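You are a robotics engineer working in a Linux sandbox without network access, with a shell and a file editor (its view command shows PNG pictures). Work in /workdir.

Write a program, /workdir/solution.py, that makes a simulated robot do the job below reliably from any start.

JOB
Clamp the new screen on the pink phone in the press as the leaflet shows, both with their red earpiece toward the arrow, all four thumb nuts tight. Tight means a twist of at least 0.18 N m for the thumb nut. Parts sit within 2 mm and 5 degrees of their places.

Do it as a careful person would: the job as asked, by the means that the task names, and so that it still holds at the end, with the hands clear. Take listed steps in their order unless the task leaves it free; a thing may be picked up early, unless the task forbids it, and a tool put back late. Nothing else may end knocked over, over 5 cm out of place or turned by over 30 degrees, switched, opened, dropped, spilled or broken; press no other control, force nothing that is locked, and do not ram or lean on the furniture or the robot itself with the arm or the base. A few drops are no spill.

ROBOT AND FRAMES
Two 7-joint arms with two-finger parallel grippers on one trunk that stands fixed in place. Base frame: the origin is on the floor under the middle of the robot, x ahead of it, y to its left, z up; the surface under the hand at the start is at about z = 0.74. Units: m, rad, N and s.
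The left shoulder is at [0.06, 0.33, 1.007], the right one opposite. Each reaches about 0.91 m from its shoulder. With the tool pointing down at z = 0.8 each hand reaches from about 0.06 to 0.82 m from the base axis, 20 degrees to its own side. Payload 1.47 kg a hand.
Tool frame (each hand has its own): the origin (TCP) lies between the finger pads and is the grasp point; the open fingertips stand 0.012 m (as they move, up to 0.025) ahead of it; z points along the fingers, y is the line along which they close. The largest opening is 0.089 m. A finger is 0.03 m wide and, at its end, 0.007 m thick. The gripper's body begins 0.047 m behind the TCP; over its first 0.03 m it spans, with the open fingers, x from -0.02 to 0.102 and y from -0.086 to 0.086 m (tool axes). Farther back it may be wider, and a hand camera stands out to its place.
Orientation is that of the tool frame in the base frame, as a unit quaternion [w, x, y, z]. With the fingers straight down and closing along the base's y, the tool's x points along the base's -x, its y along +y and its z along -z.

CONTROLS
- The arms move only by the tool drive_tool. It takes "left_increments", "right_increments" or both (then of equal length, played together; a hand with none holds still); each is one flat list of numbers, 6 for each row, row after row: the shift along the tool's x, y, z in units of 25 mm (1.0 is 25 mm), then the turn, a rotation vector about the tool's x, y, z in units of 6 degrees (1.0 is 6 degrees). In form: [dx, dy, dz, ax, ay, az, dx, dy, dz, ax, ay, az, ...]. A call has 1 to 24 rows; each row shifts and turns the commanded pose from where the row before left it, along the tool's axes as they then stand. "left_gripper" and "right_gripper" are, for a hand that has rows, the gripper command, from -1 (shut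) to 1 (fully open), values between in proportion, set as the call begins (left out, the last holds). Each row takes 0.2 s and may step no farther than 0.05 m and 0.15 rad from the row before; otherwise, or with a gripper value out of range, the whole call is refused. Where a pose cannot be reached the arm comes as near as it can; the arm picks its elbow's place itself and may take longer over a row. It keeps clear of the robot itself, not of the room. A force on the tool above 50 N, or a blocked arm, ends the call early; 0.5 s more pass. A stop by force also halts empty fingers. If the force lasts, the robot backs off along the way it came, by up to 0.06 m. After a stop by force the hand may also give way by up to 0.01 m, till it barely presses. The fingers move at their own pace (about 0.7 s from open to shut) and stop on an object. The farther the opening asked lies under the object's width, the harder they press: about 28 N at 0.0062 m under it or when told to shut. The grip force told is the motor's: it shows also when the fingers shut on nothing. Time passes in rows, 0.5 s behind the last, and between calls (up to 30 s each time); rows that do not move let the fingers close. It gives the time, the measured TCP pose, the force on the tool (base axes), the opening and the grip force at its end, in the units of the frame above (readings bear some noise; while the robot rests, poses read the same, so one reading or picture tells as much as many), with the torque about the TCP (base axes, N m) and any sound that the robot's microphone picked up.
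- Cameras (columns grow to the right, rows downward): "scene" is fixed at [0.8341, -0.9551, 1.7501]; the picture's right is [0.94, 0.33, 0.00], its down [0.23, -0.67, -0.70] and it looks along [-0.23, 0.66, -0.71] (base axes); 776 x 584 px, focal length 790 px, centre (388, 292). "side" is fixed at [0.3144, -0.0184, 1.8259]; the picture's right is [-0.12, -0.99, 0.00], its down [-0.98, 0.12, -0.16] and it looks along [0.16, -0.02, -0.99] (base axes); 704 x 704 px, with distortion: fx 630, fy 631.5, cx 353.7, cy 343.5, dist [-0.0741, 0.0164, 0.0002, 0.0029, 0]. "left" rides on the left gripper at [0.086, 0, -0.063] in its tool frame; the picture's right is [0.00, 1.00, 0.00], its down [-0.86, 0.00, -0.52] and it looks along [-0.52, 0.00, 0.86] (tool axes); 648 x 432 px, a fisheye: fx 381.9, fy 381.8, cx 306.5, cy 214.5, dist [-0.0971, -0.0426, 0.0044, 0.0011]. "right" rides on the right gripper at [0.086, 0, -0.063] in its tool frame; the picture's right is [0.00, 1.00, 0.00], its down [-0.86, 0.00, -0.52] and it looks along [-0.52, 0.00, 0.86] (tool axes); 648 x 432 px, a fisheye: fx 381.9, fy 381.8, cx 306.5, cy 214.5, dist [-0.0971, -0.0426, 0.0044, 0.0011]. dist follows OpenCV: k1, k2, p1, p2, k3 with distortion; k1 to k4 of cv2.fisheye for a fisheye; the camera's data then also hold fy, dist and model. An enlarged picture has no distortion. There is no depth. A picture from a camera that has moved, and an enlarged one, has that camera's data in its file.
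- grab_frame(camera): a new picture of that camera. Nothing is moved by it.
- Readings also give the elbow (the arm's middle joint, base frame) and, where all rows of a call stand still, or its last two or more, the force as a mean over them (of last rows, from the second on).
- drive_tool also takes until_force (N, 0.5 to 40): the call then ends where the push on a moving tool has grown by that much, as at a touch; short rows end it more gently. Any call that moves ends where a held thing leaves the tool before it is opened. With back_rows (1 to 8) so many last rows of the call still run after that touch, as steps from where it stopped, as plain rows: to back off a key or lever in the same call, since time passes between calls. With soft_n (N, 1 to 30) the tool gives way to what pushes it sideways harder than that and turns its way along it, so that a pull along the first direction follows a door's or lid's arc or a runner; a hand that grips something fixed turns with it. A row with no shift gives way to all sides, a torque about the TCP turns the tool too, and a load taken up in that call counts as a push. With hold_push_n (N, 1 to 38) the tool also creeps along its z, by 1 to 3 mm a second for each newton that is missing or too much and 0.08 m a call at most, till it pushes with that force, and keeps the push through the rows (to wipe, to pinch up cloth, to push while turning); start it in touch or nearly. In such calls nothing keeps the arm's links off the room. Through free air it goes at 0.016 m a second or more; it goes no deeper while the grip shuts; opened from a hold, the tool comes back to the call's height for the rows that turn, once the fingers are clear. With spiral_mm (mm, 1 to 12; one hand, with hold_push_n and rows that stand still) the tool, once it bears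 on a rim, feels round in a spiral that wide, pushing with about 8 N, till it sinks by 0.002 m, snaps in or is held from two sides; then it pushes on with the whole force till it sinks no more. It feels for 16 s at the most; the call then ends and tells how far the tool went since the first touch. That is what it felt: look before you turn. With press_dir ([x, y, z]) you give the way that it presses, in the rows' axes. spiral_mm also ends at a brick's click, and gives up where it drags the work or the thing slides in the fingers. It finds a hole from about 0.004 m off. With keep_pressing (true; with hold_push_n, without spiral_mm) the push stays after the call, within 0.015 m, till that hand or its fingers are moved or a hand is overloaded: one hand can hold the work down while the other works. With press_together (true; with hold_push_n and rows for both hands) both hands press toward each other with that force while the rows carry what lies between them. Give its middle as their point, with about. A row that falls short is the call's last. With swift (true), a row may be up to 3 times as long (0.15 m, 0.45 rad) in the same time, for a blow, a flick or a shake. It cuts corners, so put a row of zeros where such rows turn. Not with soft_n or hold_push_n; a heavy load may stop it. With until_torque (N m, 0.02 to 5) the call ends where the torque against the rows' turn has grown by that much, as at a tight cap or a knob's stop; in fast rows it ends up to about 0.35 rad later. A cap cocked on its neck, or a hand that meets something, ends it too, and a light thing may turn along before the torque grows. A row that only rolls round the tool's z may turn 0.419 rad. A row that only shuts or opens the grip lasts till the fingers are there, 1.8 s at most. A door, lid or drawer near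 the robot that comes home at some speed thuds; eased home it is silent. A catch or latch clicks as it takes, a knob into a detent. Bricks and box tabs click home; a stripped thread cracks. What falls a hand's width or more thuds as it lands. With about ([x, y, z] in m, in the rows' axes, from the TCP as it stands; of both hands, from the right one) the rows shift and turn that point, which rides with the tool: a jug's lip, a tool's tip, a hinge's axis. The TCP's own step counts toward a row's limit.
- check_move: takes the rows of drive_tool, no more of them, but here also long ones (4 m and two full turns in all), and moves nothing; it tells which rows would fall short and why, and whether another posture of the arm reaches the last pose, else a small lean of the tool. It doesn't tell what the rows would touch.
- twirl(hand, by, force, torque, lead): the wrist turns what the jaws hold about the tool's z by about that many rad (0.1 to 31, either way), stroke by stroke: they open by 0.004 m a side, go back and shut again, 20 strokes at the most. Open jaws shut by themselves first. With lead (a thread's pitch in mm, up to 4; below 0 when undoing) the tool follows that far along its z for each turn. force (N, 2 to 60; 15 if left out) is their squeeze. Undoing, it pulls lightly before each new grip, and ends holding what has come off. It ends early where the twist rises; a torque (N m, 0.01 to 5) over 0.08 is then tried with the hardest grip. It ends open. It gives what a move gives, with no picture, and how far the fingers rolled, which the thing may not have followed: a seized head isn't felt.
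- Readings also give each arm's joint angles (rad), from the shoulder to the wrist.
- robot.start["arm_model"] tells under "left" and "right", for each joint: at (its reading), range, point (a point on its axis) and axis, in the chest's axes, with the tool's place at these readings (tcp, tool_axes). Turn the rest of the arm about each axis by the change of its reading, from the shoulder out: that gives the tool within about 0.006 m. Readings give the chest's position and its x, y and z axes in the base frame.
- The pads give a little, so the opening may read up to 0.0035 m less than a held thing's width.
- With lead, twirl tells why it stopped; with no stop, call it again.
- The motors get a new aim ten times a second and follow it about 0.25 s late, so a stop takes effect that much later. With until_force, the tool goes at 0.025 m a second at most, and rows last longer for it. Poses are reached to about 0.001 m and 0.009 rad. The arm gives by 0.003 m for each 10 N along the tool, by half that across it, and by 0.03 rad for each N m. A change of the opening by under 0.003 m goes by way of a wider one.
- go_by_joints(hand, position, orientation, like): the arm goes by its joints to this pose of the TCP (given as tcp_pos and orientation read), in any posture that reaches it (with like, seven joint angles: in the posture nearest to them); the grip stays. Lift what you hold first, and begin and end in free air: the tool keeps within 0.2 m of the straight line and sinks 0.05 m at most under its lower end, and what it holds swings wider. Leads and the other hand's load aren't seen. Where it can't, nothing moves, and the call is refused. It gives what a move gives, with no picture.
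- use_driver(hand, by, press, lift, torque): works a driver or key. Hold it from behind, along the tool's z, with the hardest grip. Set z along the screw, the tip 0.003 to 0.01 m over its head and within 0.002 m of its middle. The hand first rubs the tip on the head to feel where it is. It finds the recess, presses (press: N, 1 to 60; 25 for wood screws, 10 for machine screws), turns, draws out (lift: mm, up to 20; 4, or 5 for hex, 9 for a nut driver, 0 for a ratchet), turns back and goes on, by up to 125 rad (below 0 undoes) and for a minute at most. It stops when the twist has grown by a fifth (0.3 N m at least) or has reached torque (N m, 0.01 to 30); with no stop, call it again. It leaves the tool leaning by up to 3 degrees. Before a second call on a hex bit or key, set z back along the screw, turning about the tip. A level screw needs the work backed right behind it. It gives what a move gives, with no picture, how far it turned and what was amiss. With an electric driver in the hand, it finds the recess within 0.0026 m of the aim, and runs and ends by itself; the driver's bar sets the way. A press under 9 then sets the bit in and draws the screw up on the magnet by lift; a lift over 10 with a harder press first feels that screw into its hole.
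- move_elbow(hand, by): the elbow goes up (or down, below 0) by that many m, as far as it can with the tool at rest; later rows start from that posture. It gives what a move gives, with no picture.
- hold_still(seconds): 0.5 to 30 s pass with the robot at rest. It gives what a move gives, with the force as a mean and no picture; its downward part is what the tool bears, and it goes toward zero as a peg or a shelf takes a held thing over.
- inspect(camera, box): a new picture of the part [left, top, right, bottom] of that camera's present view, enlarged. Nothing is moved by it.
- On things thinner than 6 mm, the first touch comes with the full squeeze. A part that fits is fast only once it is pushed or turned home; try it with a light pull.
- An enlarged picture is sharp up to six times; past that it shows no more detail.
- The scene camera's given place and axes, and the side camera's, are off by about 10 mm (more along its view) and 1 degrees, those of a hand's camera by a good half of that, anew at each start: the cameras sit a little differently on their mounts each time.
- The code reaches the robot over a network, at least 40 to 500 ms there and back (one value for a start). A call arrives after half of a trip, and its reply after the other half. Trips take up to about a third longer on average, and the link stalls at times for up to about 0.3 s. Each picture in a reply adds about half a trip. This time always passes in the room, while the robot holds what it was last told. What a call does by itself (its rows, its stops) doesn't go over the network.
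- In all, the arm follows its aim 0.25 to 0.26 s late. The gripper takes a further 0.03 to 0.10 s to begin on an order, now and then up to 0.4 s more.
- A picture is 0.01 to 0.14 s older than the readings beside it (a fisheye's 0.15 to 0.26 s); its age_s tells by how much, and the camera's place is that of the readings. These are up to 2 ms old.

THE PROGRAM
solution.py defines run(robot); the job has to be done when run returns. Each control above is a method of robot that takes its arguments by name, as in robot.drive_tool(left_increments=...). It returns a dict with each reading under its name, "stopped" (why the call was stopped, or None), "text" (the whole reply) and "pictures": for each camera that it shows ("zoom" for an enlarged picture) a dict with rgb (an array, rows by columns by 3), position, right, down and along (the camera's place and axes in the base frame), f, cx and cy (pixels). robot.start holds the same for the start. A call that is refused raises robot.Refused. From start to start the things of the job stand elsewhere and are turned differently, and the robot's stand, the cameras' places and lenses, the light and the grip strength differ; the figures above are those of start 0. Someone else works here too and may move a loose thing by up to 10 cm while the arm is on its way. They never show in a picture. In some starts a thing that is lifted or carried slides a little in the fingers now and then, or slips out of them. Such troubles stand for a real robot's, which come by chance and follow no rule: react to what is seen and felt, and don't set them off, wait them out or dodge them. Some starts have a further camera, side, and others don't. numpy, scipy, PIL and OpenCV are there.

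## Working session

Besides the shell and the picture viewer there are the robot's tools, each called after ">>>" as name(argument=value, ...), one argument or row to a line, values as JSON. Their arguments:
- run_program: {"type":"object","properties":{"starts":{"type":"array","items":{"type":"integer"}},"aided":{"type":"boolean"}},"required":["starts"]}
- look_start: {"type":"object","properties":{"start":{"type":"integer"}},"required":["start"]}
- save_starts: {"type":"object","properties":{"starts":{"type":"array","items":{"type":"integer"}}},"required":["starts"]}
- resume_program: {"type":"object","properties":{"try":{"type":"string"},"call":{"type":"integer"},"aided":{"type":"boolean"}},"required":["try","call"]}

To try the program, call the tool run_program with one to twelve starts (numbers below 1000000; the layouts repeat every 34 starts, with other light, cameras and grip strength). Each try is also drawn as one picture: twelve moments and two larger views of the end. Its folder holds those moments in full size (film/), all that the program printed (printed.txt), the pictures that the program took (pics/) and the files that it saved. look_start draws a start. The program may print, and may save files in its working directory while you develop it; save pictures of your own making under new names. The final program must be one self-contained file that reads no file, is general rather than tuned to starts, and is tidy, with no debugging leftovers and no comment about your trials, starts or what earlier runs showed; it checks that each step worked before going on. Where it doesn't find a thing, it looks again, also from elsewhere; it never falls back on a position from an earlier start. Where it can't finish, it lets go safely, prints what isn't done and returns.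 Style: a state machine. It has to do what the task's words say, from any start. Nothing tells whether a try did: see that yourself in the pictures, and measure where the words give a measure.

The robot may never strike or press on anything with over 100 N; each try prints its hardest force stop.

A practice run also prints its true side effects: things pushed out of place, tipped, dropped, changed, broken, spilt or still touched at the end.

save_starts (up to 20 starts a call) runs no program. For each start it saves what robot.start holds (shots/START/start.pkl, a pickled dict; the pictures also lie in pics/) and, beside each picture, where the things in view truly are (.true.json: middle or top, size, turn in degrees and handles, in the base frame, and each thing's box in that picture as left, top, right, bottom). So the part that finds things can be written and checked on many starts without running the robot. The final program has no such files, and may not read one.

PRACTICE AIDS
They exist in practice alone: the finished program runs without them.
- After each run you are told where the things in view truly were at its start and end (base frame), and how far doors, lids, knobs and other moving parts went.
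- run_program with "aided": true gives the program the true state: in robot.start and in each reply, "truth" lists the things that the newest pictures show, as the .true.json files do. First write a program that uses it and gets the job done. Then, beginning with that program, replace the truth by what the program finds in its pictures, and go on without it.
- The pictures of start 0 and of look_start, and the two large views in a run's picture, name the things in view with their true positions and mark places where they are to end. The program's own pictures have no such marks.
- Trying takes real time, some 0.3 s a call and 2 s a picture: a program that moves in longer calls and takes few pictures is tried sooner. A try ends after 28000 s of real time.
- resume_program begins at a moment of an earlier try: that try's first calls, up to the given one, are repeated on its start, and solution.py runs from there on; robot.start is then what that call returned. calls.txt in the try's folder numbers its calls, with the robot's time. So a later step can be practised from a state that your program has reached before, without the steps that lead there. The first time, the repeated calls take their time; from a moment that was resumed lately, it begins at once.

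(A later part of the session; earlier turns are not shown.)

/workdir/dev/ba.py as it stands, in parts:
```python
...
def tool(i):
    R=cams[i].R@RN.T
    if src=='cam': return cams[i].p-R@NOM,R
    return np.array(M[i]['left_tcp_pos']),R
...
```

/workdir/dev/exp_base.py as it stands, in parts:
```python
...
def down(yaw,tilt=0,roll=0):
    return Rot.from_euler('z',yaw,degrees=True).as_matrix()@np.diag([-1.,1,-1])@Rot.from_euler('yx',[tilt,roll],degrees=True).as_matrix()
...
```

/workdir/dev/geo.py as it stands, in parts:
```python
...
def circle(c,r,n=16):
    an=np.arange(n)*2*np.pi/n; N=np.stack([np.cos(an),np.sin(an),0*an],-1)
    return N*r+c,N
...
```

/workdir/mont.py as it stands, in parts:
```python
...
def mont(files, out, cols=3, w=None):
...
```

View /workdir/v/a.png

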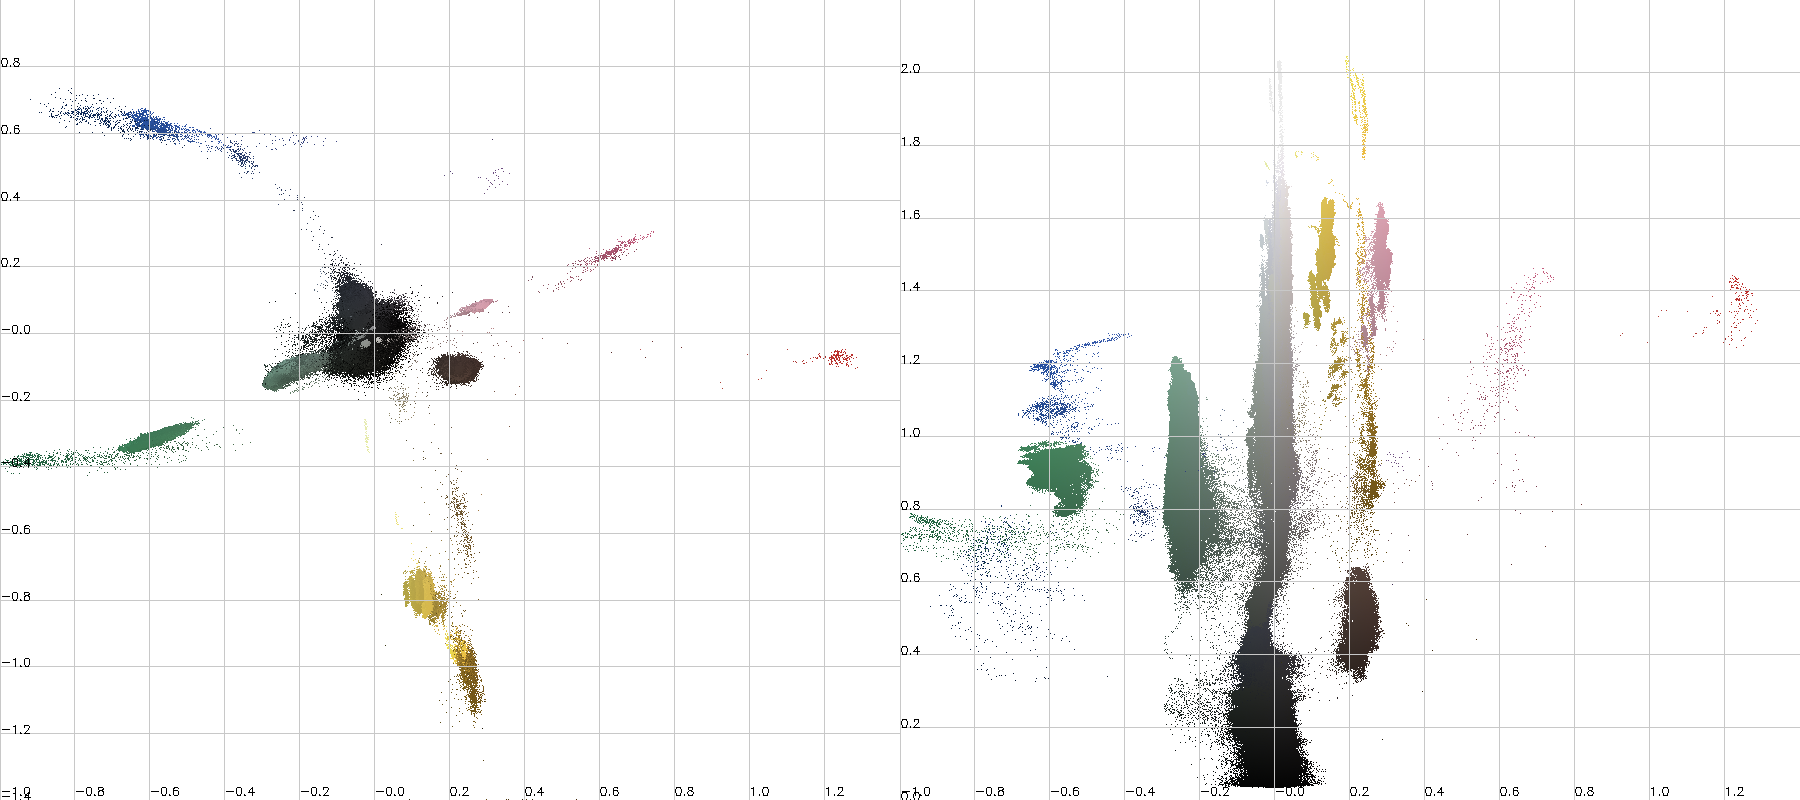

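```bash
mkdir -p /workdir/src && cd /workdir && cat > src/a_sight.py <<'E'
"""Clamp a new screen on the pink phone in the press.

The hand cameras are calibrated on the press, then a state machine takes each part in turn:
find it, grasp it, measure how it sits in the fingers, seat it and look whether it is seated.
Poses are 4 x 4 matrices in the base frame; a part's origin is the middle of its underside.
"""
from dataclasses import dataclass, field
from itertools import product

import cv2
import numpy as np
from numpy.linalg import inv, norm
from scipy.optimize import least_squares
from scipy.spatial.transform import Rotation

MM = 1e-3
DEG = np.pi / 180


# ---------------------------------------------------------------- geometry

def frame(place=(0, 0, 0), turn=(0, 0, 0)):
    """The pose with this origin and this rotation vector."""
    pose = np.eye(4)
    pose[:3, :3] = cv2.Rodrigues(np.array(turn, float))[0]
    pose[:3, 3] = place
    return pose


def yawed(angle):
    return frame(turn=(0, 0, angle))


def raised(pose, height):
    return frame((0, 0, height)) @ pose


def apply(pose, points):
    return points @ pose[:3, :3].T + pose[:3, 3]


def turn_of(pose):
    return Rotation.from_matrix(pose[:3, :3]).as_rotvec()


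def tilt_of(pose):
    """The angle between a pose's z axis and the vertical, up or down."""
    return np.arccos(min(1.0, abs(pose[2, 2])))


def distance(a, b):
    return norm(a[:3, 3] - b[:3, 3])


def at_height(flat, z):
    return np.concatenate([flat, np.full(flat.shape[:-1] + (1,), z)], -1)


def rounded(half_x, half_y, radius, x=0.0):
    """A rectangle with round corners, counterclockwise; given in mm, returned in m."""
    points = []
    for k, (sx, sy) in enumerate([(1, 1), (-1, 1), (-1, -1), (1, -1)]):
        for a in (k + np.linspace(0, 1, 7)) * np.pi / 2:
            points.append((x + sx * (half_x - radius) + radius * np.cos(a),
                           sy * (half_y - radius) + radius * np.sin(a)))
    return np.array(points) * MM


def strip(x0, x1, half_y):
    return rounded((x1 - x0) / 2, half_y, 0, (x0 + x1) / 2)


def disc(radius):
    return rounded(radius, radius, radius)


def along_outline(polygon, spacing):
    """Evenly spaced points on a polygon, and its outward normals there."""
    steps = np.roll(polygon, -1, 0) - polygon
    lengths = norm(steps, axis=1)
    ends = np.cumsum(lengths)
    count = max(16, int(ends[-1] / spacing))
    places = (np.arange(count) + 0.5) * ends[-1] / count
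    side = np.searchsorted(ends, places)
    heading = steps[side] / lengths[side, None]
    points = polygon[side] + heading * (places - ends[side] + lengths[side])[:, None]
    return points, heading[:, ::-1] * (1, -1)


# ---------------------------------------------------------------- the things of the job

MAT, LIGHT, GREEN, BLUE, GOLD, ROSE, PINK, RED, DARK, UNSEEN, ANY = range(11)
# log(red / green) and log(blue / green) of each colour, once balanced on the bench mat
TINTS = [(MAT, -0.24, -0.12), (LIGHT, 0.0, 0.0), (GREEN, -0.56, -0.31), (BLUE, -0.5, 0.6),
         (GOLD, 0.2, -0.9), (GOLD, 0.05, -0.5), (ROSE, 0.27, 0.08), (PINK, 0.65, 0.25),
         (RED, 1.0, -0.07), (RED, 0.55, -0.05)]
MAT_RGB = np.array([0.77, 1.0, 0.885], np.float32)
AWAY, ALWAYS, FACING = -1, 0, 1


@dataclass(eq=False)
class Kind:
    """A prism with coloured marks on it, and how the fingers take it."""
    name: str
    outline: np.ndarray
    height: float
    colour: int
    marks: list = field(default_factory=list)   # polygon, height, colour
    rims: list = field(default_factory=list)    # further edges: polygon, height, colour, when
    symmetry: int = 1                           # like turns about its axis; 0 if round
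    width: float = 58 * MM                      # between the fingers
    levels: tuple = ()                          # fingertips over its underside: best, highest
    matt_sides: bool = True

    def __post_init__(self):
        rims = [(self.outline, self.height, self.colour, AWAY)] + self.rims
        rims += [(polygon, z, colour, ALWAYS) for polygon, z, colour in self.marks
                 if z <= self.height]
        if self.matt_sides:
            rims.append((self.outline, 0.0, self.colour, FACING))
        self.radius = norm(self.outline, axis=1).max()
        self.top = max([self.height] + [z for _, z, _ in self.marks])
        self.rim_points = []
        for polygon, z, colour, when in rims:
            points, normals = along_outline(polygon, self.radius / 16)
            self.rim_points.append((at_height(points, z), at_height(normals, 0), colour, when))
        solids = [(self.outline, 0.0), (self.outline, self.height)]
        solids += [(polygon, z) for polygon, z, _ in self.marks if z > self.height]
        self.hull = np.vstack([at_height(along_outline(p, 6 * MM)[0], z) for p, z in solids])


LAYER = rounded(59, 29, 8.5)
GREEN_PAD = Kind('green silicone pad', LAYER, 5 * MM, GREEN, symmetry=2, levels=(0.7 * MM, 3 * MM))
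PHONE = Kind('pink phone', LAYER, 8 * MM, PINK, levels=(1.5 * MM, 5 * MM), marks=[
    (strip(-54, -47, 19.5), 7.5 * MM, BLUE), (strip(-43.3, 18.5, 21.8), 7.5 * MM, DARK),
    (strip(22, 52, 23.7), 7.5 * MM, GREEN)])
SCREEN = Kind('new screen', LAYER, 3 * MM, LIGHT, levels=(0.0, 1.5 * MM), marks=[
    (strip(-44.5, 44.5, 25.5), 3 * MM, DARK), (strip(50.5, 53.2, 7), 3 * MM, RED)])
FOAM_PAD = Kind('yellow foam pad', LAYER, 8 * MM, GOLD, symmetry=2, levels=(1.5 * MM, 5 * MM))
PLATE = Kind('pressure plate', strip(-66, 66, 56), 6 * MM, DARK, symmetry=2, width=26 * MM,
             levels=(20 * MM, 26 * MM), marks=[(disc(13), 34 * MM, BLUE)])
NUT = Kind('thumb nut', disc(12.8), 15 * MM, GOLD, symmetry=0, width=25 * MM,
           levels=(3 * MM, 9.5 * MM),
           rims=[(disc(12.8), 15 * MM, ANY, FACING), (disc(3.6), 15 * MM, DARK, ALWAYS)])
PRESS = Kind('press', rounded(99.5, 61.6, 6), 12 * MM, LIGHT, matt_sides=False,
             marks=[(np.array([(76, -12), (94, 0), (76, 12)]) * MM, 12 * MM, RED)])
STACK = [GREEN_PAD, PHONE, SCREEN, FOAM_PAD, PLATE]

# The press's studs in crosswise order, its guide pins, and their tops over its underside.
STUDS = np.array([(52, 44), (-52, -44), (52, -44), (-52, 44)]) * MM
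PINS = np.array([(sx * x, sy * y) for x, y in [(62.35, 14), (36, 32.35)]
                 for sx, sy in product((1, -1), repeat=2)]) * MM
STUD_TOP, PIN_TOP = 50 * MM, 32 * MM
PITCH = 1 * MM
LEAFLET_HALF_WIDTH, LEAFLET_DEPTH, LEAFLET_HEIGHT = 0.21, 0.193, 0.265
BOARD_HEIGHT = 6 * MM
BENCH_Z = 0.74

CELL = 2 * MM
GRID_ORIGIN = np.array([0.2, -0.6])
GRID = np.stack(np.meshgrid(np.arange(420), np.arange(600)), -1) * CELL + GRID_ORIGIN


# ---------------------------------------------------------------- pictures

def picture_pose(picture):
    u, _, vt = np.linalg.svd(np.array([picture[k] for k in ('right', 'down', 'along')]).T)
    pose = frame(picture['position'])
    pose[:3, :3] = u @ vt
    return pose


class Camera:
    """A hand's camera: its stated mount, its calibrated mount and its white balance."""

    def __init__(self, picture, tool):
        self.stated = inv(tool) @ picture_pose(picture)
        self.mount = self.stated
        self.lens = {key: picture.get(key) for key in ('f', 'fy', 'cx', 'cy', 'model', 'dist')}
        self.size = np.array(picture['rgb'].shape[1::-1])
        pixels = picture['rgb'][::4, ::4].reshape(-1, 3).astype(np.float32)
        mat = pixels[(pixels[:, 1] > 1.1 * pixels[:, 0]) & (pixels[:, 1] > 1.03 * pixels[:, 2])]
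        self.gains = MAT_RGB / np.median(mat if len(mat) else pixels, 0)


def to_pixels(lens, rays):
    """Project points given in a camera's own axes."""
    across = np.maximum(norm(rays[..., :2], axis=-1), 1e-9)
    if lens.get('model') == 'fisheye':
        angle = np.minimum(np.arctan2(across, rays[..., 2]), 1.2)
        scale = angle * np.polyval([*lens['dist'][::-1], 1], angle ** 2) / across
    else:
        scale = 1 / np.maximum(rays[..., 2], 1e-3)
    focal = (lens['f'], lens.get('fy') or lens['f'])
    return rays[..., :2] * scale[..., None] * focal + (lens['cx'], lens['cy'])


def sample(image, pixels, method=cv2.INTER_LINEAR, outside=0):
    flat = pixels.reshape(len(pixels), -1, 2).astype(np.float32)
    values = cv2.remap(image, flat, None, method, borderValue=outside)
    return values.reshape(pixels.shape[:-1] + image.shape[2:])


class View:
    """One picture of a hand's camera, with each pixel sorted into a colour."""

    def __init__(self, picture, camera, tool_place, opening):
        self.lens, self.camera, self.opening = picture, camera, opening
        self.tool = picture_pose(picture) @ inv(camera.stated)
        self.tool[:3, 3] = tool_place
        self.rgb = cv2.GaussianBlur(picture['rgb'].astype(np.float32), (0, 0), 0.7) * camera.gains
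        self.brightness = self.rgb.max(2)
        logs = np.log(self.rgb + 0.05)
        red, blue = logs[..., 0] - logs[..., 1], logs[..., 2] - logs[..., 1]
        nearest = np.argmin([(red - r) ** 2 + (blue - b) ** 2 for _, r, b in TINTS], 0)
        self.labels = np.array([colour for colour, _, _ in TINTS], np.uint8)[nearest]
        self.labels[self.brightness < np.where(self.labels == LIGHT, 0.6, 0.22)] = DARK

    @property
    def pose(self):
        return self.tool @ self.camera.mount

    def project(self, points):
        return to_pixels(self.lens, apply(inv(self.pose), points))

    def behind_fingers(self, points):
        """Whether the fingers may stand between the camera and these points."""
        eye = self.camera.mount[:3, 3]
        rays = apply(inv(self.tool), points) - eye
        hidden = np.zeros(points.shape[:-1], bool)
        for x in (0.02, 0.0, -0.02):
            share = (x - eye[0]) / np.minimum(rays[..., 0], -1e-6)
            side = np.abs(eye[1] + share * rays[..., 1]) - self.opening / 2
            z = eye[2] + share * rays[..., 2]
            hidden |= (z < 0.036) & (side > -0.008) & (side < 0.024 + 1.5 * np.maximum(-z, 0))
        return hidden

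    def colours(self, points):
        """The colour seen at each point; the fingers and the lens's black rim count as unseen."""
        labels = sample(self.labels, self.project(points), cv2.INTER_NEAREST, UNSEEN)
        rays = apply(inv(self.pose), points)
        off_axis = np.arctan2(norm(rays[..., :2], axis=-1), rays[..., 2])
        doubtful = (labels == DARK) & (self.behind_fingers(points) | (off_axis > 0.8))
        labels[doubtful | (off_axis > 1.0)] = UNSEEN
        return labels

    def likeness(self, colour):
        """An image that falls by about one at an edge where this colour ends."""
        if colour == DARK:
            return -np.log(self.brightness + 0.05) / 0.6
        return (self.labels == colour).astype(np.float32)


# ---------------------------------------------------------------- finding things

def pattern(kind):
    """A kind's patches as seen from above: polygon, polygons cut out, colour, whether it is so."""
    marks = [polygon for polygon, _, _ in kind.marks]
    half = np.abs(kind.outline).max(0)
    patches = [(kind.outline, marks, kind.colour, True)]
    patches += [(polygon, [], colour, True) for polygon, _, colour in kind.marks]
    if kind is not SCREEN:
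        inner, outer = (kind.outline * (1 + gap * MM / half) for gap in (4, 14))
        patches.append((outer, [inner], kind.colour, False))
    return patches


def match_pattern(patches, labels, yaws):
    """For each cell of a colour map, how well the pattern fits there at best, and at which yaw."""
    seen = (labels != UNSEEN).astype(np.float32)
    best, best_yaw = np.zeros_like(seen), np.zeros_like(seen)
    for yaw in yaws:
        turn = yawed(yaw)[:2, :2]
        size = np.abs(np.vstack([p[0] for p in patches]) @ turn.T).max(0) // CELL + 2
        score = 0
        for polygon, cuts, colour, wanted in patches:
            kernel = np.zeros((2 * size[::-1] + 1).astype(int), np.float32)
            for shape, value in [(polygon, 1)] + [(cut, 0) for cut in cuts]:
                corners = np.round((shape @ turn.T / CELL + size) * 16).astype(np.int32)
                cv2.fillPoly(kernel, [corners], value, shift=4)
            hits = ((labels == colour) == wanted) * seen
            if kernel.sum() < 150 and kernel.size > 1500:       # a small mark is easily missed
                hits = cv2.dilate(hits, np.ones((5, 5), np.uint8))
            kernel /= kernel.sum()
            share, visible = (cv2.filter2D(m, -1, kernel, borderType=cv2.BORDER_CONSTANT)
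                              for m in (hits, seen))
            score = score + np.minimum(share / np.maximum(visible, 0.6), 1) / len(patches)
        best_yaw[score > best] = yaw
        best = np.maximum(best, score)
    return best, best_yaw


def search(kind, view, z, allowed):
    """Rough poses at which a view may show this kind with its underside near z, best first."""
    labels = view.colours(at_height(GRID, z + kind.height))
    labels[~allowed] = UNSEEN
    telling = kind.marks[0][2] if kind in (PRESS, PLATE, SCREEN) else kind.colour
    rows, columns = np.nonzero(labels == telling)
    if len(rows) < 8:
        return []
    pad = int(2 * kind.radius / CELL) + 8
    part = np.s_[max(0, rows.min() - pad):rows.max() + pad,
                 max(0, columns.min() - pad):columns.max() + pad]
    yaws = np.arange(0, 360 / kind.symmetry, 10) * DEG if kind.symmetry else [0.0]
    score, yaw = match_pattern(pattern(kind), labels[part], yaws)
    found = []
    while score.max() > 0.68 and len(found) < 6:
        cell = np.unravel_index(score.argmax(), score.shape)
        place = GRID[part][cell]
        found.append((float(score[cell]), frame((*place, z), (0, 0, yaw[cell]))))
        score[norm(GRID[part] - place, axis=-1) < 1.6 * min(kind.radius, 0.02)] = 0
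    return found


def find_edges(kind, pose, view, reach):
    """Seek the kind's edges within reach of where the pose puts them.

    Returns the model points found, their pixels, the picture's normals scaled to m a pixel,
    and how many points should be in sight.
    """
    eye = view.pose[:3, 3]
    found, in_sight = [], 0
    for local, normals, colour, when in kind.rim_points:
        points, outward = apply(pose, local), normals @ pose[:3, :3].T
        pixels = view.project(points)
        keep = (when * ((eye - points) * outward).sum(1) >= 0)
        keep &= ((pixels > 4) & (pixels < np.array(view.rgb.shape[1::-1]) - 5)).all(1)
        if kind is not PLATE and keep.any():
            keep &= view.colours(points + 1.5 * MM * outward) != UNSEEN
        if not keep.any():
            continue
        local, points, outward, pixels = local[keep], points[keep], outward[keep], pixels[keep]
        in_sight += len(local)
        tangent = view.project(points + 0.1 * MM * np.cross(pose[:3, 2], outward)) - pixels
        tangent /= norm(tangent, axis=1, keepdims=True) + 1e-12
        normal = tangent[:, ::-1] * (1, -1)
        shift = view.project(points + 0.1 * MM * outward) - pixels
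        normal *= np.sign((normal * shift).sum(1, keepdims=True))
        pixel_size = norm(points - eye, axis=1) / view.lens['f']
        span = max(2.0, reach / np.median(pixel_size))
        offsets = np.arange(-span - 4, span + 4.1, 0.5)
        lines = (pixels[:, None, None] + offsets[:, None, None] * normal[:, None, None]
                 + np.array([-1.0, 0, 1])[:, None] * tangent[:, None, None])
        profile = sample(view.rgb, lines).mean(2)
        step = norm(profile[:, 9:-5] - profile[:, 5:-9], axis=-1)
        left, middle, right = step[:, :-2], step[:, 1:-1], step[:, 2:]
        merit = middle * (middle >= left) * (middle >= right)
        if colour != ANY:
            like = cv2.blur(sample(view.likeness(colour), lines).mean(2), (5, 1))
            merit *= np.clip(like[:, 3:-13] - like[:, 13:-3], 0, 1)
        merit *= 1 - 0.5 * (offsets[8:-8] / span) ** 2
        rows, peak = np.arange(len(local)), merit.argmax(1)
        a, b, c = left[rows, peak], middle[rows, peak], right[rows, peak]
        offset = offsets[8:-8][peak] + 0.25 * (a - c) / np.minimum(a - 2 * b + c, -1e-6)
        good = merit[rows, peak] > 0.02
        found.append(np.c_[local, pixels + offset[:, None] * normal,
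                           normal * pixel_size[:, None]][good])
    table = np.vstack(found) if found else np.zeros((0, 7))
    return table[:, :3], table[:, 3:5], table[:, 5:], in_sight


def misfit(pose, view, edges):
    """How far, in m, each edge point lies from where the pose puts it."""
    local, pixels, normals, _ = edges
    return ((view.project(apply(pose, local)) - pixels) * normals).sum(1)


def fit(kind, guess, view, reach=8 * MM, rise=10 * MM, tip=10 * DEG):
    """Fit a pose to the edges in a view; rise and tip tell how far off the guess may be.

    Returns the pose and the share of its edges that the view confirms.
    """
    doubt = np.array([0.03, 0.03, rise, tip, tip, 0.3])
    pixel_size = distance(guess, view.pose) / view.lens['f']
    pose, nudges = guess, [frame(d[:3], d[3:]) for d in np.eye(6) * 1e-5]
    for span in np.geomspace(reach, max(0.8 * MM, 2 * pixel_size), 7):
        edges = find_edges(kind, pose, view, span)
        if len(edges[0]) < 12:
            return guess, 0.0
        spread = max(span / 5, 0.5 * pixel_size)
        for _ in range(3):
            error = misfit(pose, view, edges)
            slopes = np.array([misfit(pose @ n, view, edges) - error for n in nudges]).T / 1e-5
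            weight = 25 / len(error) / (spread ** 2 + error ** 2)
            drift = inv(guess) @ pose
            change = -np.linalg.solve(
                slopes.T * weight @ slopes + np.diag(doubt ** -2),
                slopes.T * weight @ error + np.r_[drift[:3, 3], turn_of(drift)] / doubt ** 2)
            pose = pose @ frame(change[:3], change[3:])
    confirmed = np.abs(misfit(pose, view, edges)) < max(0.4 * MM, 1.2 * pixel_size)
    return pose, confirmed.sum() / max(edges[3], 24)


def calibrate(views, press):
    """Adjust the cameras' mounts and the press's pose to its edges in all these views.

    Returns the press's pose and the median misfit.
    """
    cameras = list({id(view.camera): view.camera for view in views}.values())
    sightings = []
    for view in views:
        pose, share = fit(PRESS, press, view, 14 * MM, 20 * MM, 3 * DEG)
        if share > 0.35:
            sightings.append((view, find_edges(PRESS, pose, view, 0.8 * MM)))
    if len(sightings) < 3:
        return press, np.inf

    def set_up(x):
        for camera, change in zip(cameras, x[4:].reshape(-1, 6)):
            camera.mount = camera.stated @ frame(change[:3], change[3:])
        return press @ frame(x[:3], (0, 0, x[3]))

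    def errors(x):
        pose = set_up(x)
        return np.concatenate([misfit(pose, view, edges) for view, edges in sightings] + [x / 50])

    x = np.zeros(4 + 6 * len(cameras))
    for spread in (5 * MM, 0.5 * MM, 0.12 * MM):
        x = least_squares(errors, x, loss='cauchy', f_scale=spread, x_scale=MM).x
    return set_up(x), np.median(np.abs(errors(x)))
E
cat > dev/off.py <<'E'
import sys,pickle,json,glob,time
sys.path.insert(0,'/workdir'); sys.path.insert(0,'/workdir/src')
import numpy as np,cv2,mont
np.set_printoptions(suppress=True,precision=2,linewidth=220)
def tool_of(r,h):
    from scipy.spatial.transform import Rotation
    q=r[h+'_orientation']; T=np.eye(4); T[:3,:3]=Rotation.from_quat([q[1],q[2],q[3],q[0]]).as_matrix(); T[:3,3]=r[h+'_tcp_pos']; return T
def start_views(S,s):
    st=pickle.load(open(f'/workdir/shots/{s}/start.pkl','rb')); V={}
    for h in ('left','right'):
        T=tool_of(st,h); c=S.Camera(st['pictures'][h],T); V[h]=S.View(st['pictures'][h],c,T[:3,3],st[h+'_opening'])
    return V
def truth(s):
    th={}
    for f in glob.glob(f'/workdir/shots/{s}/pics/*.true.json'):
        for t in json.load(open(f))['things']: th[(t['name'],tuple(t['centre']))]=t
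    return list(th.values())
def draw(S,im,kind,pose,view,col=(0,0,255),k=1):
    eye=view.pose[:3,3]
    for local,n,c,when in kind.rim_points:
        P=S.apply(pose,local); o=n@pose[:3,:3].T; keep=when*((eye-P)*o).sum(1)>=0
        for q in view.project(P)[keep]: cv2.circle(im,(int((q[0]+.5)*k*16-8),int((q[1]+.5)*k*16-8)),14,col,-1,cv2.LINE_AA,4)
PAL=np.array([[120,160,110],[220,220,220],[0,140,0],[255,60,0],[0,200,255],[200,180,255],[140,0,255],[0,0,255],[30,30,30],[128,0,128]],np.uint8)
def yaw(T): return np.degrees(np.arctan2(T[1,0],T[0,0]))
E
cat > dev/t_search.py <<'E'
from off import *
import a_sight as S
allowed=np.ones(S.GRID.shape[:2],bool)
ims=[]
for s in map(int,sys.argv[1:]):
    V=start_views(S,s); th=truth(s)
    for h,v in V.items():
        im=v.lens['rgb'][...,::-1].copy()
        for kind,key in ((S.PRESS,'zz'),(S.GREEN_PAD,'silicone'),(S.PHONE,'pink phone'),(S.SCREEN,'new screen'),(S.FOAM_PAD,'foam'),(S.PLATE,'pressure'),(S.NUT,'thumb')):
            t=time.time(); z=0.74 if kind is S.PRESS else 0.744 if kind in(S.NUT,S.PLATE) else 0.753
            F=S.search(kind,v,z,allowed); out=[]
            for sc,p in F:
                q,sh=S.fit(kind,p,v,10e-3,8e-3,0.05)
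                d=min([np.hypot(*(np.array(t['centre'][:2])-q[:2,3])) for t in th if key in t['name']]+[9.99])
                out.append(f'{sc:.2f}/{sh:.2f} d{d*1000:.0f} y{yaw(q):.0f}'+(f' {q[:3,3]*1000}' if kind is S.PRESS else ''))
                draw(S,im,kind,q,v,(0,0,255) if sh>.4 else (255,0,0))
            print(s,h[0],kind.name[:8],f'{time.time()-t:.1f}s',' | '.join(out))
        ims+=[im,PAL[v.labels]]
mont.mont(ims,'/workdir/v/a.png',4,486)
E
cd dev && python3 t_search.py 0 6
```

```text
0 l press 2.5s 0.98/0.87 d9990 y90 [580.59  37.99 748.48] | 0.77/0.55 d9990 y95 [591.44  34.23 745.49] | 0.77/0.26 d9990 y73 [557.86  41.18 741.63] | 0.72/0.00 d9990 y-80 [832. -40. 740.] | 0.70/0.18 d9990 y88 [635.61 279.61 740.1 ] | 0.69/0.00 d9990 y-40 [786. -66. 740.]
0 l green si 0.4s 0.98/1.00 d3 y98 | 0.79/0.60 d14 y99 | 0.78/0.58 d11 y98
0 l pink pho 0.9s 0.81/0.89 d3 y103
0 l new scre 2.3s 0.79/0.38 d30 y91 | 0.70/0.52 d4 y98
0 l yellow f 1.0s 
0 l pressure 0.7s 
0 l thumb nu 0.4s 0.98/0.94 d4 y0 | 0.97/0.98 d8 y0 | 0.90/0.47 d45 y-2 | 0.85/0.34 d249 y-2 | 0.85/0.52 d131 y-1 | 0.84/0.53 d200 y-0
0 r press 2.1s 0.98/0.93 d9990 y89 [579.05  42.63 735.97] | 0.78/0.93 d9990 y89 [579.2   42.67 735.86] | 0.77/0.14 d9990 y61 [540.17  50.63 742.34] | 0.74/0.24 d9990 y-59 [778.79  25.93 740.19] | 0.69/0.33 d9990 y-27 [747.53  -1.27 744.03] | 0.69/0.23 d9990 y-42 [519.32 181.61 740.74]
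0 r green si 0.3s 0.95/0.94 d1 y96 | 0.77/0.94 d10 y98 | 0.76/0.94 d2 y96 | 0.70/0.38 d38 y9 | 0.69/0.38 d47 y8
0 r pink pho 0.7s 
0 r new scre 2.4s 0.85/0.15 d529 y91 | 0.79/0.15 d548 y129 | 0.76/0.23 d489 y89
0 r yellow f 1.0s 0.98/0.88 d3 y92 | 0.79/0.47 d18 y92 | 0.77/0.41 d19 y92
0 r pressure 0.7s 0.80/0.23 d348 y44 | 0.76/0.84 d4 y18 | 0.72/0.21 d37 y17
0 r thumb nu 0.3s 0.99/0.92 d1 y-10 | 0.99/0.89 d3 y-11 | 0.98/0.94 d4 y-7 | 0.97/0.70 d14 y-9 | 0.88/0.51 d259 y-2 | 0.85/0.37 d170 y-3
6 l press 1.8s 0.93/0.95 d9990 y88 [673.91 135.44 740.75] | 0.77/0.17 d9990 y64 [635.53 147.74 741.47] | 0.76/0.53 d9990 y93 [692.51 132.05 734.57] | 0.75/0.33 d9990 y-58 [900.48  52.22 740.44] | 0.71/0.21 d9990 y-69 [653.   288.89 733.27] | 0.71/0.26 d9990 y-98 [679.78 297.51 747.86]
6 l green si 0.4s 0.97/0.91 d10 y92 | 0.78/0.46 d16 y97 | 0.77/0.58 d23 y90
6 l pink pho 0.9s 0.73/0.81 d10 y97
6 l new scre 2.2s 
6 l yellow f 0.9s 1.00/0.94 d9 y89 | 0.80/0.98 d17 y92 | 0.79/0.68 d7 y89 | 0.73/0.46 d28 y167 | 0.72/0.46 d41 y1 | 0.69/0.49 d34 y-4
6 l pressure 0.6s 0.96/1.00 d10 y76 | 0.73/0.39 d492 y167 | 0.69/0.13 d23 y47
6 l thumb nu 0.3s 0.97/0.84 d11 y0 | 0.97/0.80 d13 y22 | 0.94/0.82 d15 y14 | 0.90/0.58 d223 y1 | 0.86/0.49 d290 y-6 | 0.83/0.55 d240 y1
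6 r press 1.3s 0.89/0.57 d9990 y91 [675.02 147.86 741.14] | 0.75/0.27 d9990 y-66 [909.84 100.11 739.23] | 0.74/0.19 d9990 y121 [711.1  160.6  743.82] | 0.73/0.22 d9990 y67 [644.34 156.27 736.41] | 0.72/0.25 d9990 y-14 [598.25 258.22 741.39] | 0.72/0.28 d9990 y169 [752.82 216.39 739.1 ]
6 r green si 0.3s 0.97/0.95 d21 y91 | 0.78/0.89 d13 y94 | 0.78/0.95 d23 y91 | 0.69/0.36 d48 y1
6 r pink pho 0.8s 
6 r new scre 2.3s 0.85/0.15 d525 y91 | 0.80/0.15 d539 y135 | 0.77/0.18 d480 y63
6 r yellow f 0.8s 1.00/1.00 d8 y90 | 0.79/0.58 d19 y90 | 0.79/0.60 d14 y91 | 0.72/0.33 d30 y171 | 0.72/0.38 d26 y6
6 r pressure 0.7s 0.96/1.00 d7 y76 | 0.82/0.21 d454 y36 | 0.72/0.42 d462 y66
6 r thumb nu 0.4s 0.98/0.92 d4 y-2 | 0.97/0.74 d3 y-2 | 0.94/0.46 d14 y0 | 0.89/0.48 d10 y6 | 0.89/0.40 d171 y1 | 0.84/0.31 d224 y-4
```

View /workdir/v/a.png

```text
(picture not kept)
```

```bash
cd /workdir && ls src dev && wc -l src/a_sight.py && python3 - <<'E'
import re
p='src/a_sight.py'; s=open(p).read()
s=s.replace("""AWAY, ALWAYS, FACING = -1, 0, 1
""","""REDDISH = (ROSE, PINK, RED)     # thin red and pink marks blur into one another
AWAY, ALWAYS, FACING = -1, 0, 1
""")
s=s.replace("""        return (self.labels == colour).astype(np.float32)
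""","""        return looks(self.labels, colour).astype(np.float32)
""")
s=s.replace("""class View:
""","""def looks(labels, colour):
    return np.isin(labels, REDDISH) if colour in (PINK, RED) else labels == colour


class View:
""")
s=s.replace("hits = ((labels == colour) == wanted) * seen","hits = (looks(labels, colour) == wanted) * seen")
s=s.replace("rows, columns = np.nonzero(labels == telling)","rows, columns = np.nonzero(looks(labels, telling))")
s=s.replace("< 1.6 * min(kind.radius, 0.02)] = 0","< max(0.8 * kind.radius, 0.02)] = 0")
open(p,'w').write(s)
E
cat > src/b_bench.py <<'E'


# ---------------------------------------------------------------- the bench as a height map

COLOUR_HEIGHTS = np.array([0, 6, 21, 50, 26, 13, 21, 21, 24, 30]) * MM


def inside(polygon, margin=0.0):
    """The cells of the grid that lie within a margin of the convex hull of some points."""
    cells = np.zeros(GRID.shape[:2], np.uint8)
    corners = np.round((polygon[:, :2] - GRID_ORIGIN) / CELL * 16).astype(np.int32)
    cv2.fillConvexPoly(cells, cv2.convexHull(corners), 1, shift=4)
    return grown(cells, margin) > 0


def grown(image, margin):
    size = 2 * int(round(margin / CELL)) + 1
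    return cv2.dilate(image, cv2.getStructuringElement(cv2.MORPH_ELLIPSE, (size, size)))


def look_up(image, points):
    cells = np.round((points[..., :2] - GRID_ORIGIN) / CELL).astype(int)
    return image[np.clip(cells[..., 1], 0, image.shape[0] - 1),
                 np.clip(cells[..., 0], 0, image.shape[1] - 1)]


class Bench:
    """What lies where on the bench: a colour map, and the press and leaflet as solids."""

    def __init__(self):
        self.z = BENCH_Z
        self.labels = np.full(GRID.shape[:2], UNSEEN, np.uint8)
        self.detail = np.zeros(GRID.shape[:2])
        self.press = None
        self.leaflet = None     # origin in the middle of its front edge, x toward its back
        self.fitted = []        # kind and pose of each part that is in the press

    def take_in(self, view):
        """Copy a view's colours into the map wherever it shows the bench well enough."""
        points = at_height(GRID, self.z + BOARD_HEIGHT)
        labels = cv2.medianBlur(view.colours(points), 3)
        rays = view.pose[:3, 3] - points
        detail = rays[..., 2] / (rays ** 2).sum(-1)
        self.detail *= 0.85
        better = (labels != UNSEEN) & (detail > 0.6 * self.detail)
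        self.labels[better], self.detail[better] = labels[better], detail[better]

    def covered_by(self, kind, pose, view):
        """The cells that a thing stands on, or hides in a view."""
        points, eye = apply(pose, kind.hull), view.pose[:3, 3]
        stretch = (eye[2] - self.z - BOARD_HEIGHT) / (eye[2] - points[:, 2:])
        return inside(np.vstack([points, eye + (points - eye) * stretch]), 3 * MM)

    def find_leaflet(self):
        """Find the leaflet: a long straight edge with the mat before it and print behind it."""
        half = LEAFLET_HALF_WIDTH / MM
        patches = [(strip(6, 18, half - 4), [], LIGHT, True),
                   (strip(18, 150, half - 4), [], MAT, False),
                   (strip(-12, -2, half), [], MAT, True),
                   (strip(-2, 10, half + 20), [strip(-9, 19, half + 6)], MAT, True)]
        score, yaw = match_pattern(patches, self.labels, np.arange(-30, 31, 2) * DEG)
        cell = np.unravel_index(score.argmax(), score.shape)
        if score[cell] > 0.75:
            self.leaflet = frame((*GRID[cell], self.z), (0, 0, yaw[cell]))
        return score[cell]

    def leaflet_corners(self):
        return apply(self.leaflet, np.array([
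            (x, side * LEAFLET_HALF_WIDTH, z) for side in (1, -1)
            for x, z in [(0, 0), (LEAFLET_DEPTH, 0), (LEAFLET_DEPTH, LEAFLET_HEIGHT)]]))

    def in_sight(self, view):
        """The cells of the work area that the leaflet does not hide in a view."""
        corners, eye = self.leaflet_corners(), view.pose[:3, 3]
        drop = np.maximum(eye[2] - corners[:, 2:], 0.1 * (eye[2] - self.z))
        shadow = eye + (corners - eye) * (eye[2] - self.z) / drop
        near = np.abs(GRID[..., 1] - self.press[1, 3]) < 0.62
        return near & ~inside(np.vstack([corners, shadow]))

    def heights(self, without=None):
        """The top of everything on the bench, leaving out the colours of some cells."""
        heights = COLOUR_HEIGHTS[self.labels]
        if without is not None:
            heights[without] = 0
        base = apply(self.press, PRESS.hull)
        heights[inside(base, 4 * MM)] = 0
        heights[inside(base, 1 * MM)] = PRESS.height
        solids = [(apply(pose, kind.hull[kind.hull[:, 2] <= kind.height])) for kind, pose in self.fitted]
        solids += [apply(pose, at_height(polygon, z)) for kind, pose in self.fitted
                   for polygon, z, _ in kind.marks if z > kind.height]
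        solids += [apply(self.press, at_height(disc(3) + place, top))
                   for places, top in ((PINS, PIN_TOP), (STUDS, STUD_TOP)) for place in places]
        for points in solids:
            cells = inside(points)
            heights[cells] = np.maximum(heights[cells], points[:, 2].max() - self.z)
        x, y, _ = np.moveaxis(apply(inv(self.leaflet), at_height(GRID, self.z)), -1, 0)
        under = (x > 0) & (x < LEAFLET_DEPTH + 0.02) & (np.abs(y) < LEAFLET_HALF_WIDTH + 0.005)
        heights[under] = (x[under] + 0.005) * LEAFLET_HEIGHT / LEAFLET_DEPTH
        return (heights + self.z).astype(np.float32)
E
cat > build.sh <<'E'
#!/bin/sh
cd /workdir && cat src/[a-z]_*.py > dev/sol.py
E
chmod +x build.sh; ./build.sh
cat > dev/t_leaf.py <<'E'
from off import *
import sol as S
ims=[]
allowed=np.ones(S.GRID.shape[:2],bool)
for s in map(int,sys.argv[1:]):
    V=start_views(S,s); B=S.Bench(); t=time.time()
    for v in V.values(): B.take_in(v)
    sc=B.find_leaflet(); t1=time.time()-t
    best=[]
    for v in V.values():
        for c,p in S.search(S.PRESS,v,0.74,allowed)[:2]:
            q,sh=S.fit(S.PRESS,p,v,10e-3,4e-3,0.03); best.append((c+sh,c,sh,q))
    best.sort(key=lambda b:-b[0]); B.press=best[0][3]
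    st=S.apply(B.press,S.at_height(S.STUDS,0.05))
    print(s,f'leaf {sc:.2f}',B.leaflet[:2,3]*1000,f'{yaw(B.leaflet):.0f} {t1:.1f}s press',[f'{b[1]:.2f}/{b[2]:.2f}' for b in best],B.press[:3,3]*1000,f'{yaw(B.press):.0f}','L',np.hypot(*(st[:,:2]-[.06,.33]).T),'R',np.hypot(*(st[:,:2]-[.06,-.33]).T))
    im=PAL[B.labels].copy()
    for pts in (B.leaflet_corners()[[0,1,4,3]],S.apply(B.press,S.at_height(S.PRESS.outline,0))):
        cv2.polylines(im,[((pts[:,:2]-S.GRID_ORIGIN)/S.CELL).astype(np.int32)],True,(0,0,255),1)
    ims.append(np.ascontiguousarray(im.transpose(1,0,2)[::-1,::-1]))
mont.mont(ims,'/workdir/v/a.png',4,480)
E
cd dev && python3 t_leaf.py $(seq 0 16)
```

```text
dev:
ba.py
ba_grab.pkl
ba_zoom.pkl
exp_base.py
geo.py
off.py
t1.py
t2.py
t3.py
t_search.py

src:
a_sight.py
420 src/a_sight.py
0 leaf 0.93 [752.  36.] 2 3.7s press ['0.98/0.97', '0.98/0.89', '0.79/0.11', '0.86/0.00'] [578.55  42.08 736.62] 89 L [0.53 0.66 0.61 0.58] R [0.64 0.65 0.7  0.57]
1 leaf 0.99 [754.  72.] -2 3.4s press ['0.99/0.98', '0.99/0.97', '0.88/0.00', '0.80/0.00'] [587.71  38.8  738.09] 90 L [0.54 0.67 0.62 0.59] R [0.64 0.65 0.71 0.58]
2 leaf 0.95 [830. 116.] 2 3.1s press ['0.98/0.99', '0.99/0.93', '0.88/0.00', '0.81/0.00'] [629.5  102.8  735.96] 90 L [0.55 0.67 0.64 0.6 ] R [0.71 0.72 0.78 0.65]
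3 leaf 1.00 [814.  60.] 2 3.8s press ['0.99/0.98', '0.99/0.97', '0.80/0.26', '0.81/0.15'] [638.57   3.14 737.82] 91 L [0.6  0.73 0.68 0.66] R [0.66 0.68 0.73 0.6 ]
4 leaf 1.00 [764.  98.] 0 2.8s press ['0.99/0.95', '0.99/0.95', '0.76/0.46', '0.88/0.00'] [577.26 100.72 742.  ] 90 L [0.51 0.63 0.59 0.55] R [0.68 0.68 0.74 0.61]
5 leaf 0.93 [746. 208.] -4 2.9s press ['0.99/0.96', '0.97/0.90', '0.80/0.57', '0.82/0.00'] [579.66 140.49 743.59] 89 L [0.5  0.61 0.58 0.53] R [0.71 0.7  0.77 0.63]
6 leaf 0.99 [864. 102.] -2 2.9s press ['0.93/0.95', '0.91/0.64', '0.87/0.00', '0.84/0.00'] [673.84 135.48 740.88] 88 L [0.59 0.7  0.67 0.62] R [0.77 0.77 0.84 0.7 ]
7 leaf 0.89 [836. 156.] 0 3.9s press ['0.97/0.97', '0.98/0.92', '0.83/0.58', '0.88/0.00'] [685.09 143.98 745.75] 89 L [0.6  0.71 0.68 0.63] R [0.78 0.79 0.85 0.72]
8 leaf 0.98 [760.  36.] -2 3.4s press ['0.99/0.98', '0.98/0.87', '0.88/0.00', '0.80/0.00'] [576.49  42.84 736.84] 89 L [0.53 0.66 0.61 0.58] R [0.64 0.64 0.7  0.57]
9 leaf 0.98 [796. 150.] 2 2.9s press ['0.98/0.98', '0.99/0.97', '0.88/0.00', '0.85/0.00'] [630.54 137.59 737.28] 90 L [0.55 0.66 0.63 0.58] R [0.74 0.74 0.81 0.67]
10 leaf 0.95 [762. 220.] 0 3.0s press ['0.99/0.96', '0.99/0.95', '0.85/0.71', '0.82/0.00'] [577.17 143.35 737.71] 90 L [0.49 0.61 0.58 0.53] R [0.71 0.7  0.77 0.63]
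11 leaf 0.99 [816.  92.] 0 3.1s press ['0.99/1.00', '0.99/0.93', '0.86/0.00', '0.85/0.00'] [624.7   91.33 746.57] 90 L [0.55 0.67 0.64 0.6 ] R [0.7  0.71 0.77 0.64]
12 leaf 0.99 [732. 236.] 0 3.5s press ['0.98/0.98', '0.99/0.97', '0.88/0.00', '0.85/0.00'] [634.45  98.12 732.53] 90 L [0.56 0.68 0.64 0.6 ] R [0.71 0.72 0.78 0.65]
13 leaf 1.00 [804.  82.] 2 3.8s press ['0.97/0.95', '0.96/0.96', '0.81/0.65', '0.88/0.00'] [626.78 100.76 735.14] 89 L [0.55 0.67 0.64 0.59] R [0.71 0.72 0.78 0.65]
14 leaf 0.98 [822.  80.] 2 3.1s press ['0.98/1.00', '0.99/0.93', '0.83/0.00', '0.81/0.00'] [630.11 150.22 734.04] 90 L [0.54 0.66 0.63 0.58] R [0.75 0.75 0.81 0.68]
15 leaf 0.95 [774.  38.] 0 4.1s press ['0.95/0.98', '0.99/0.93', '0.78/0.29', '0.83/0.00'] [569.07  36.44 738.65] 90 L [0.52 0.65 0.6  0.58] R [0.63 0.64 0.69 0.56]
16 leaf 1.00 [838. 130.] 2 3.0s press ['0.97/1.00', '0.96/0.94', '0.87/0.00', '0.85/0.00'] [679.53 100.66 735.47] 90 L [0.6  0.72 0.69 0.64] R [0.75 0.76 0.82 0.69]
```

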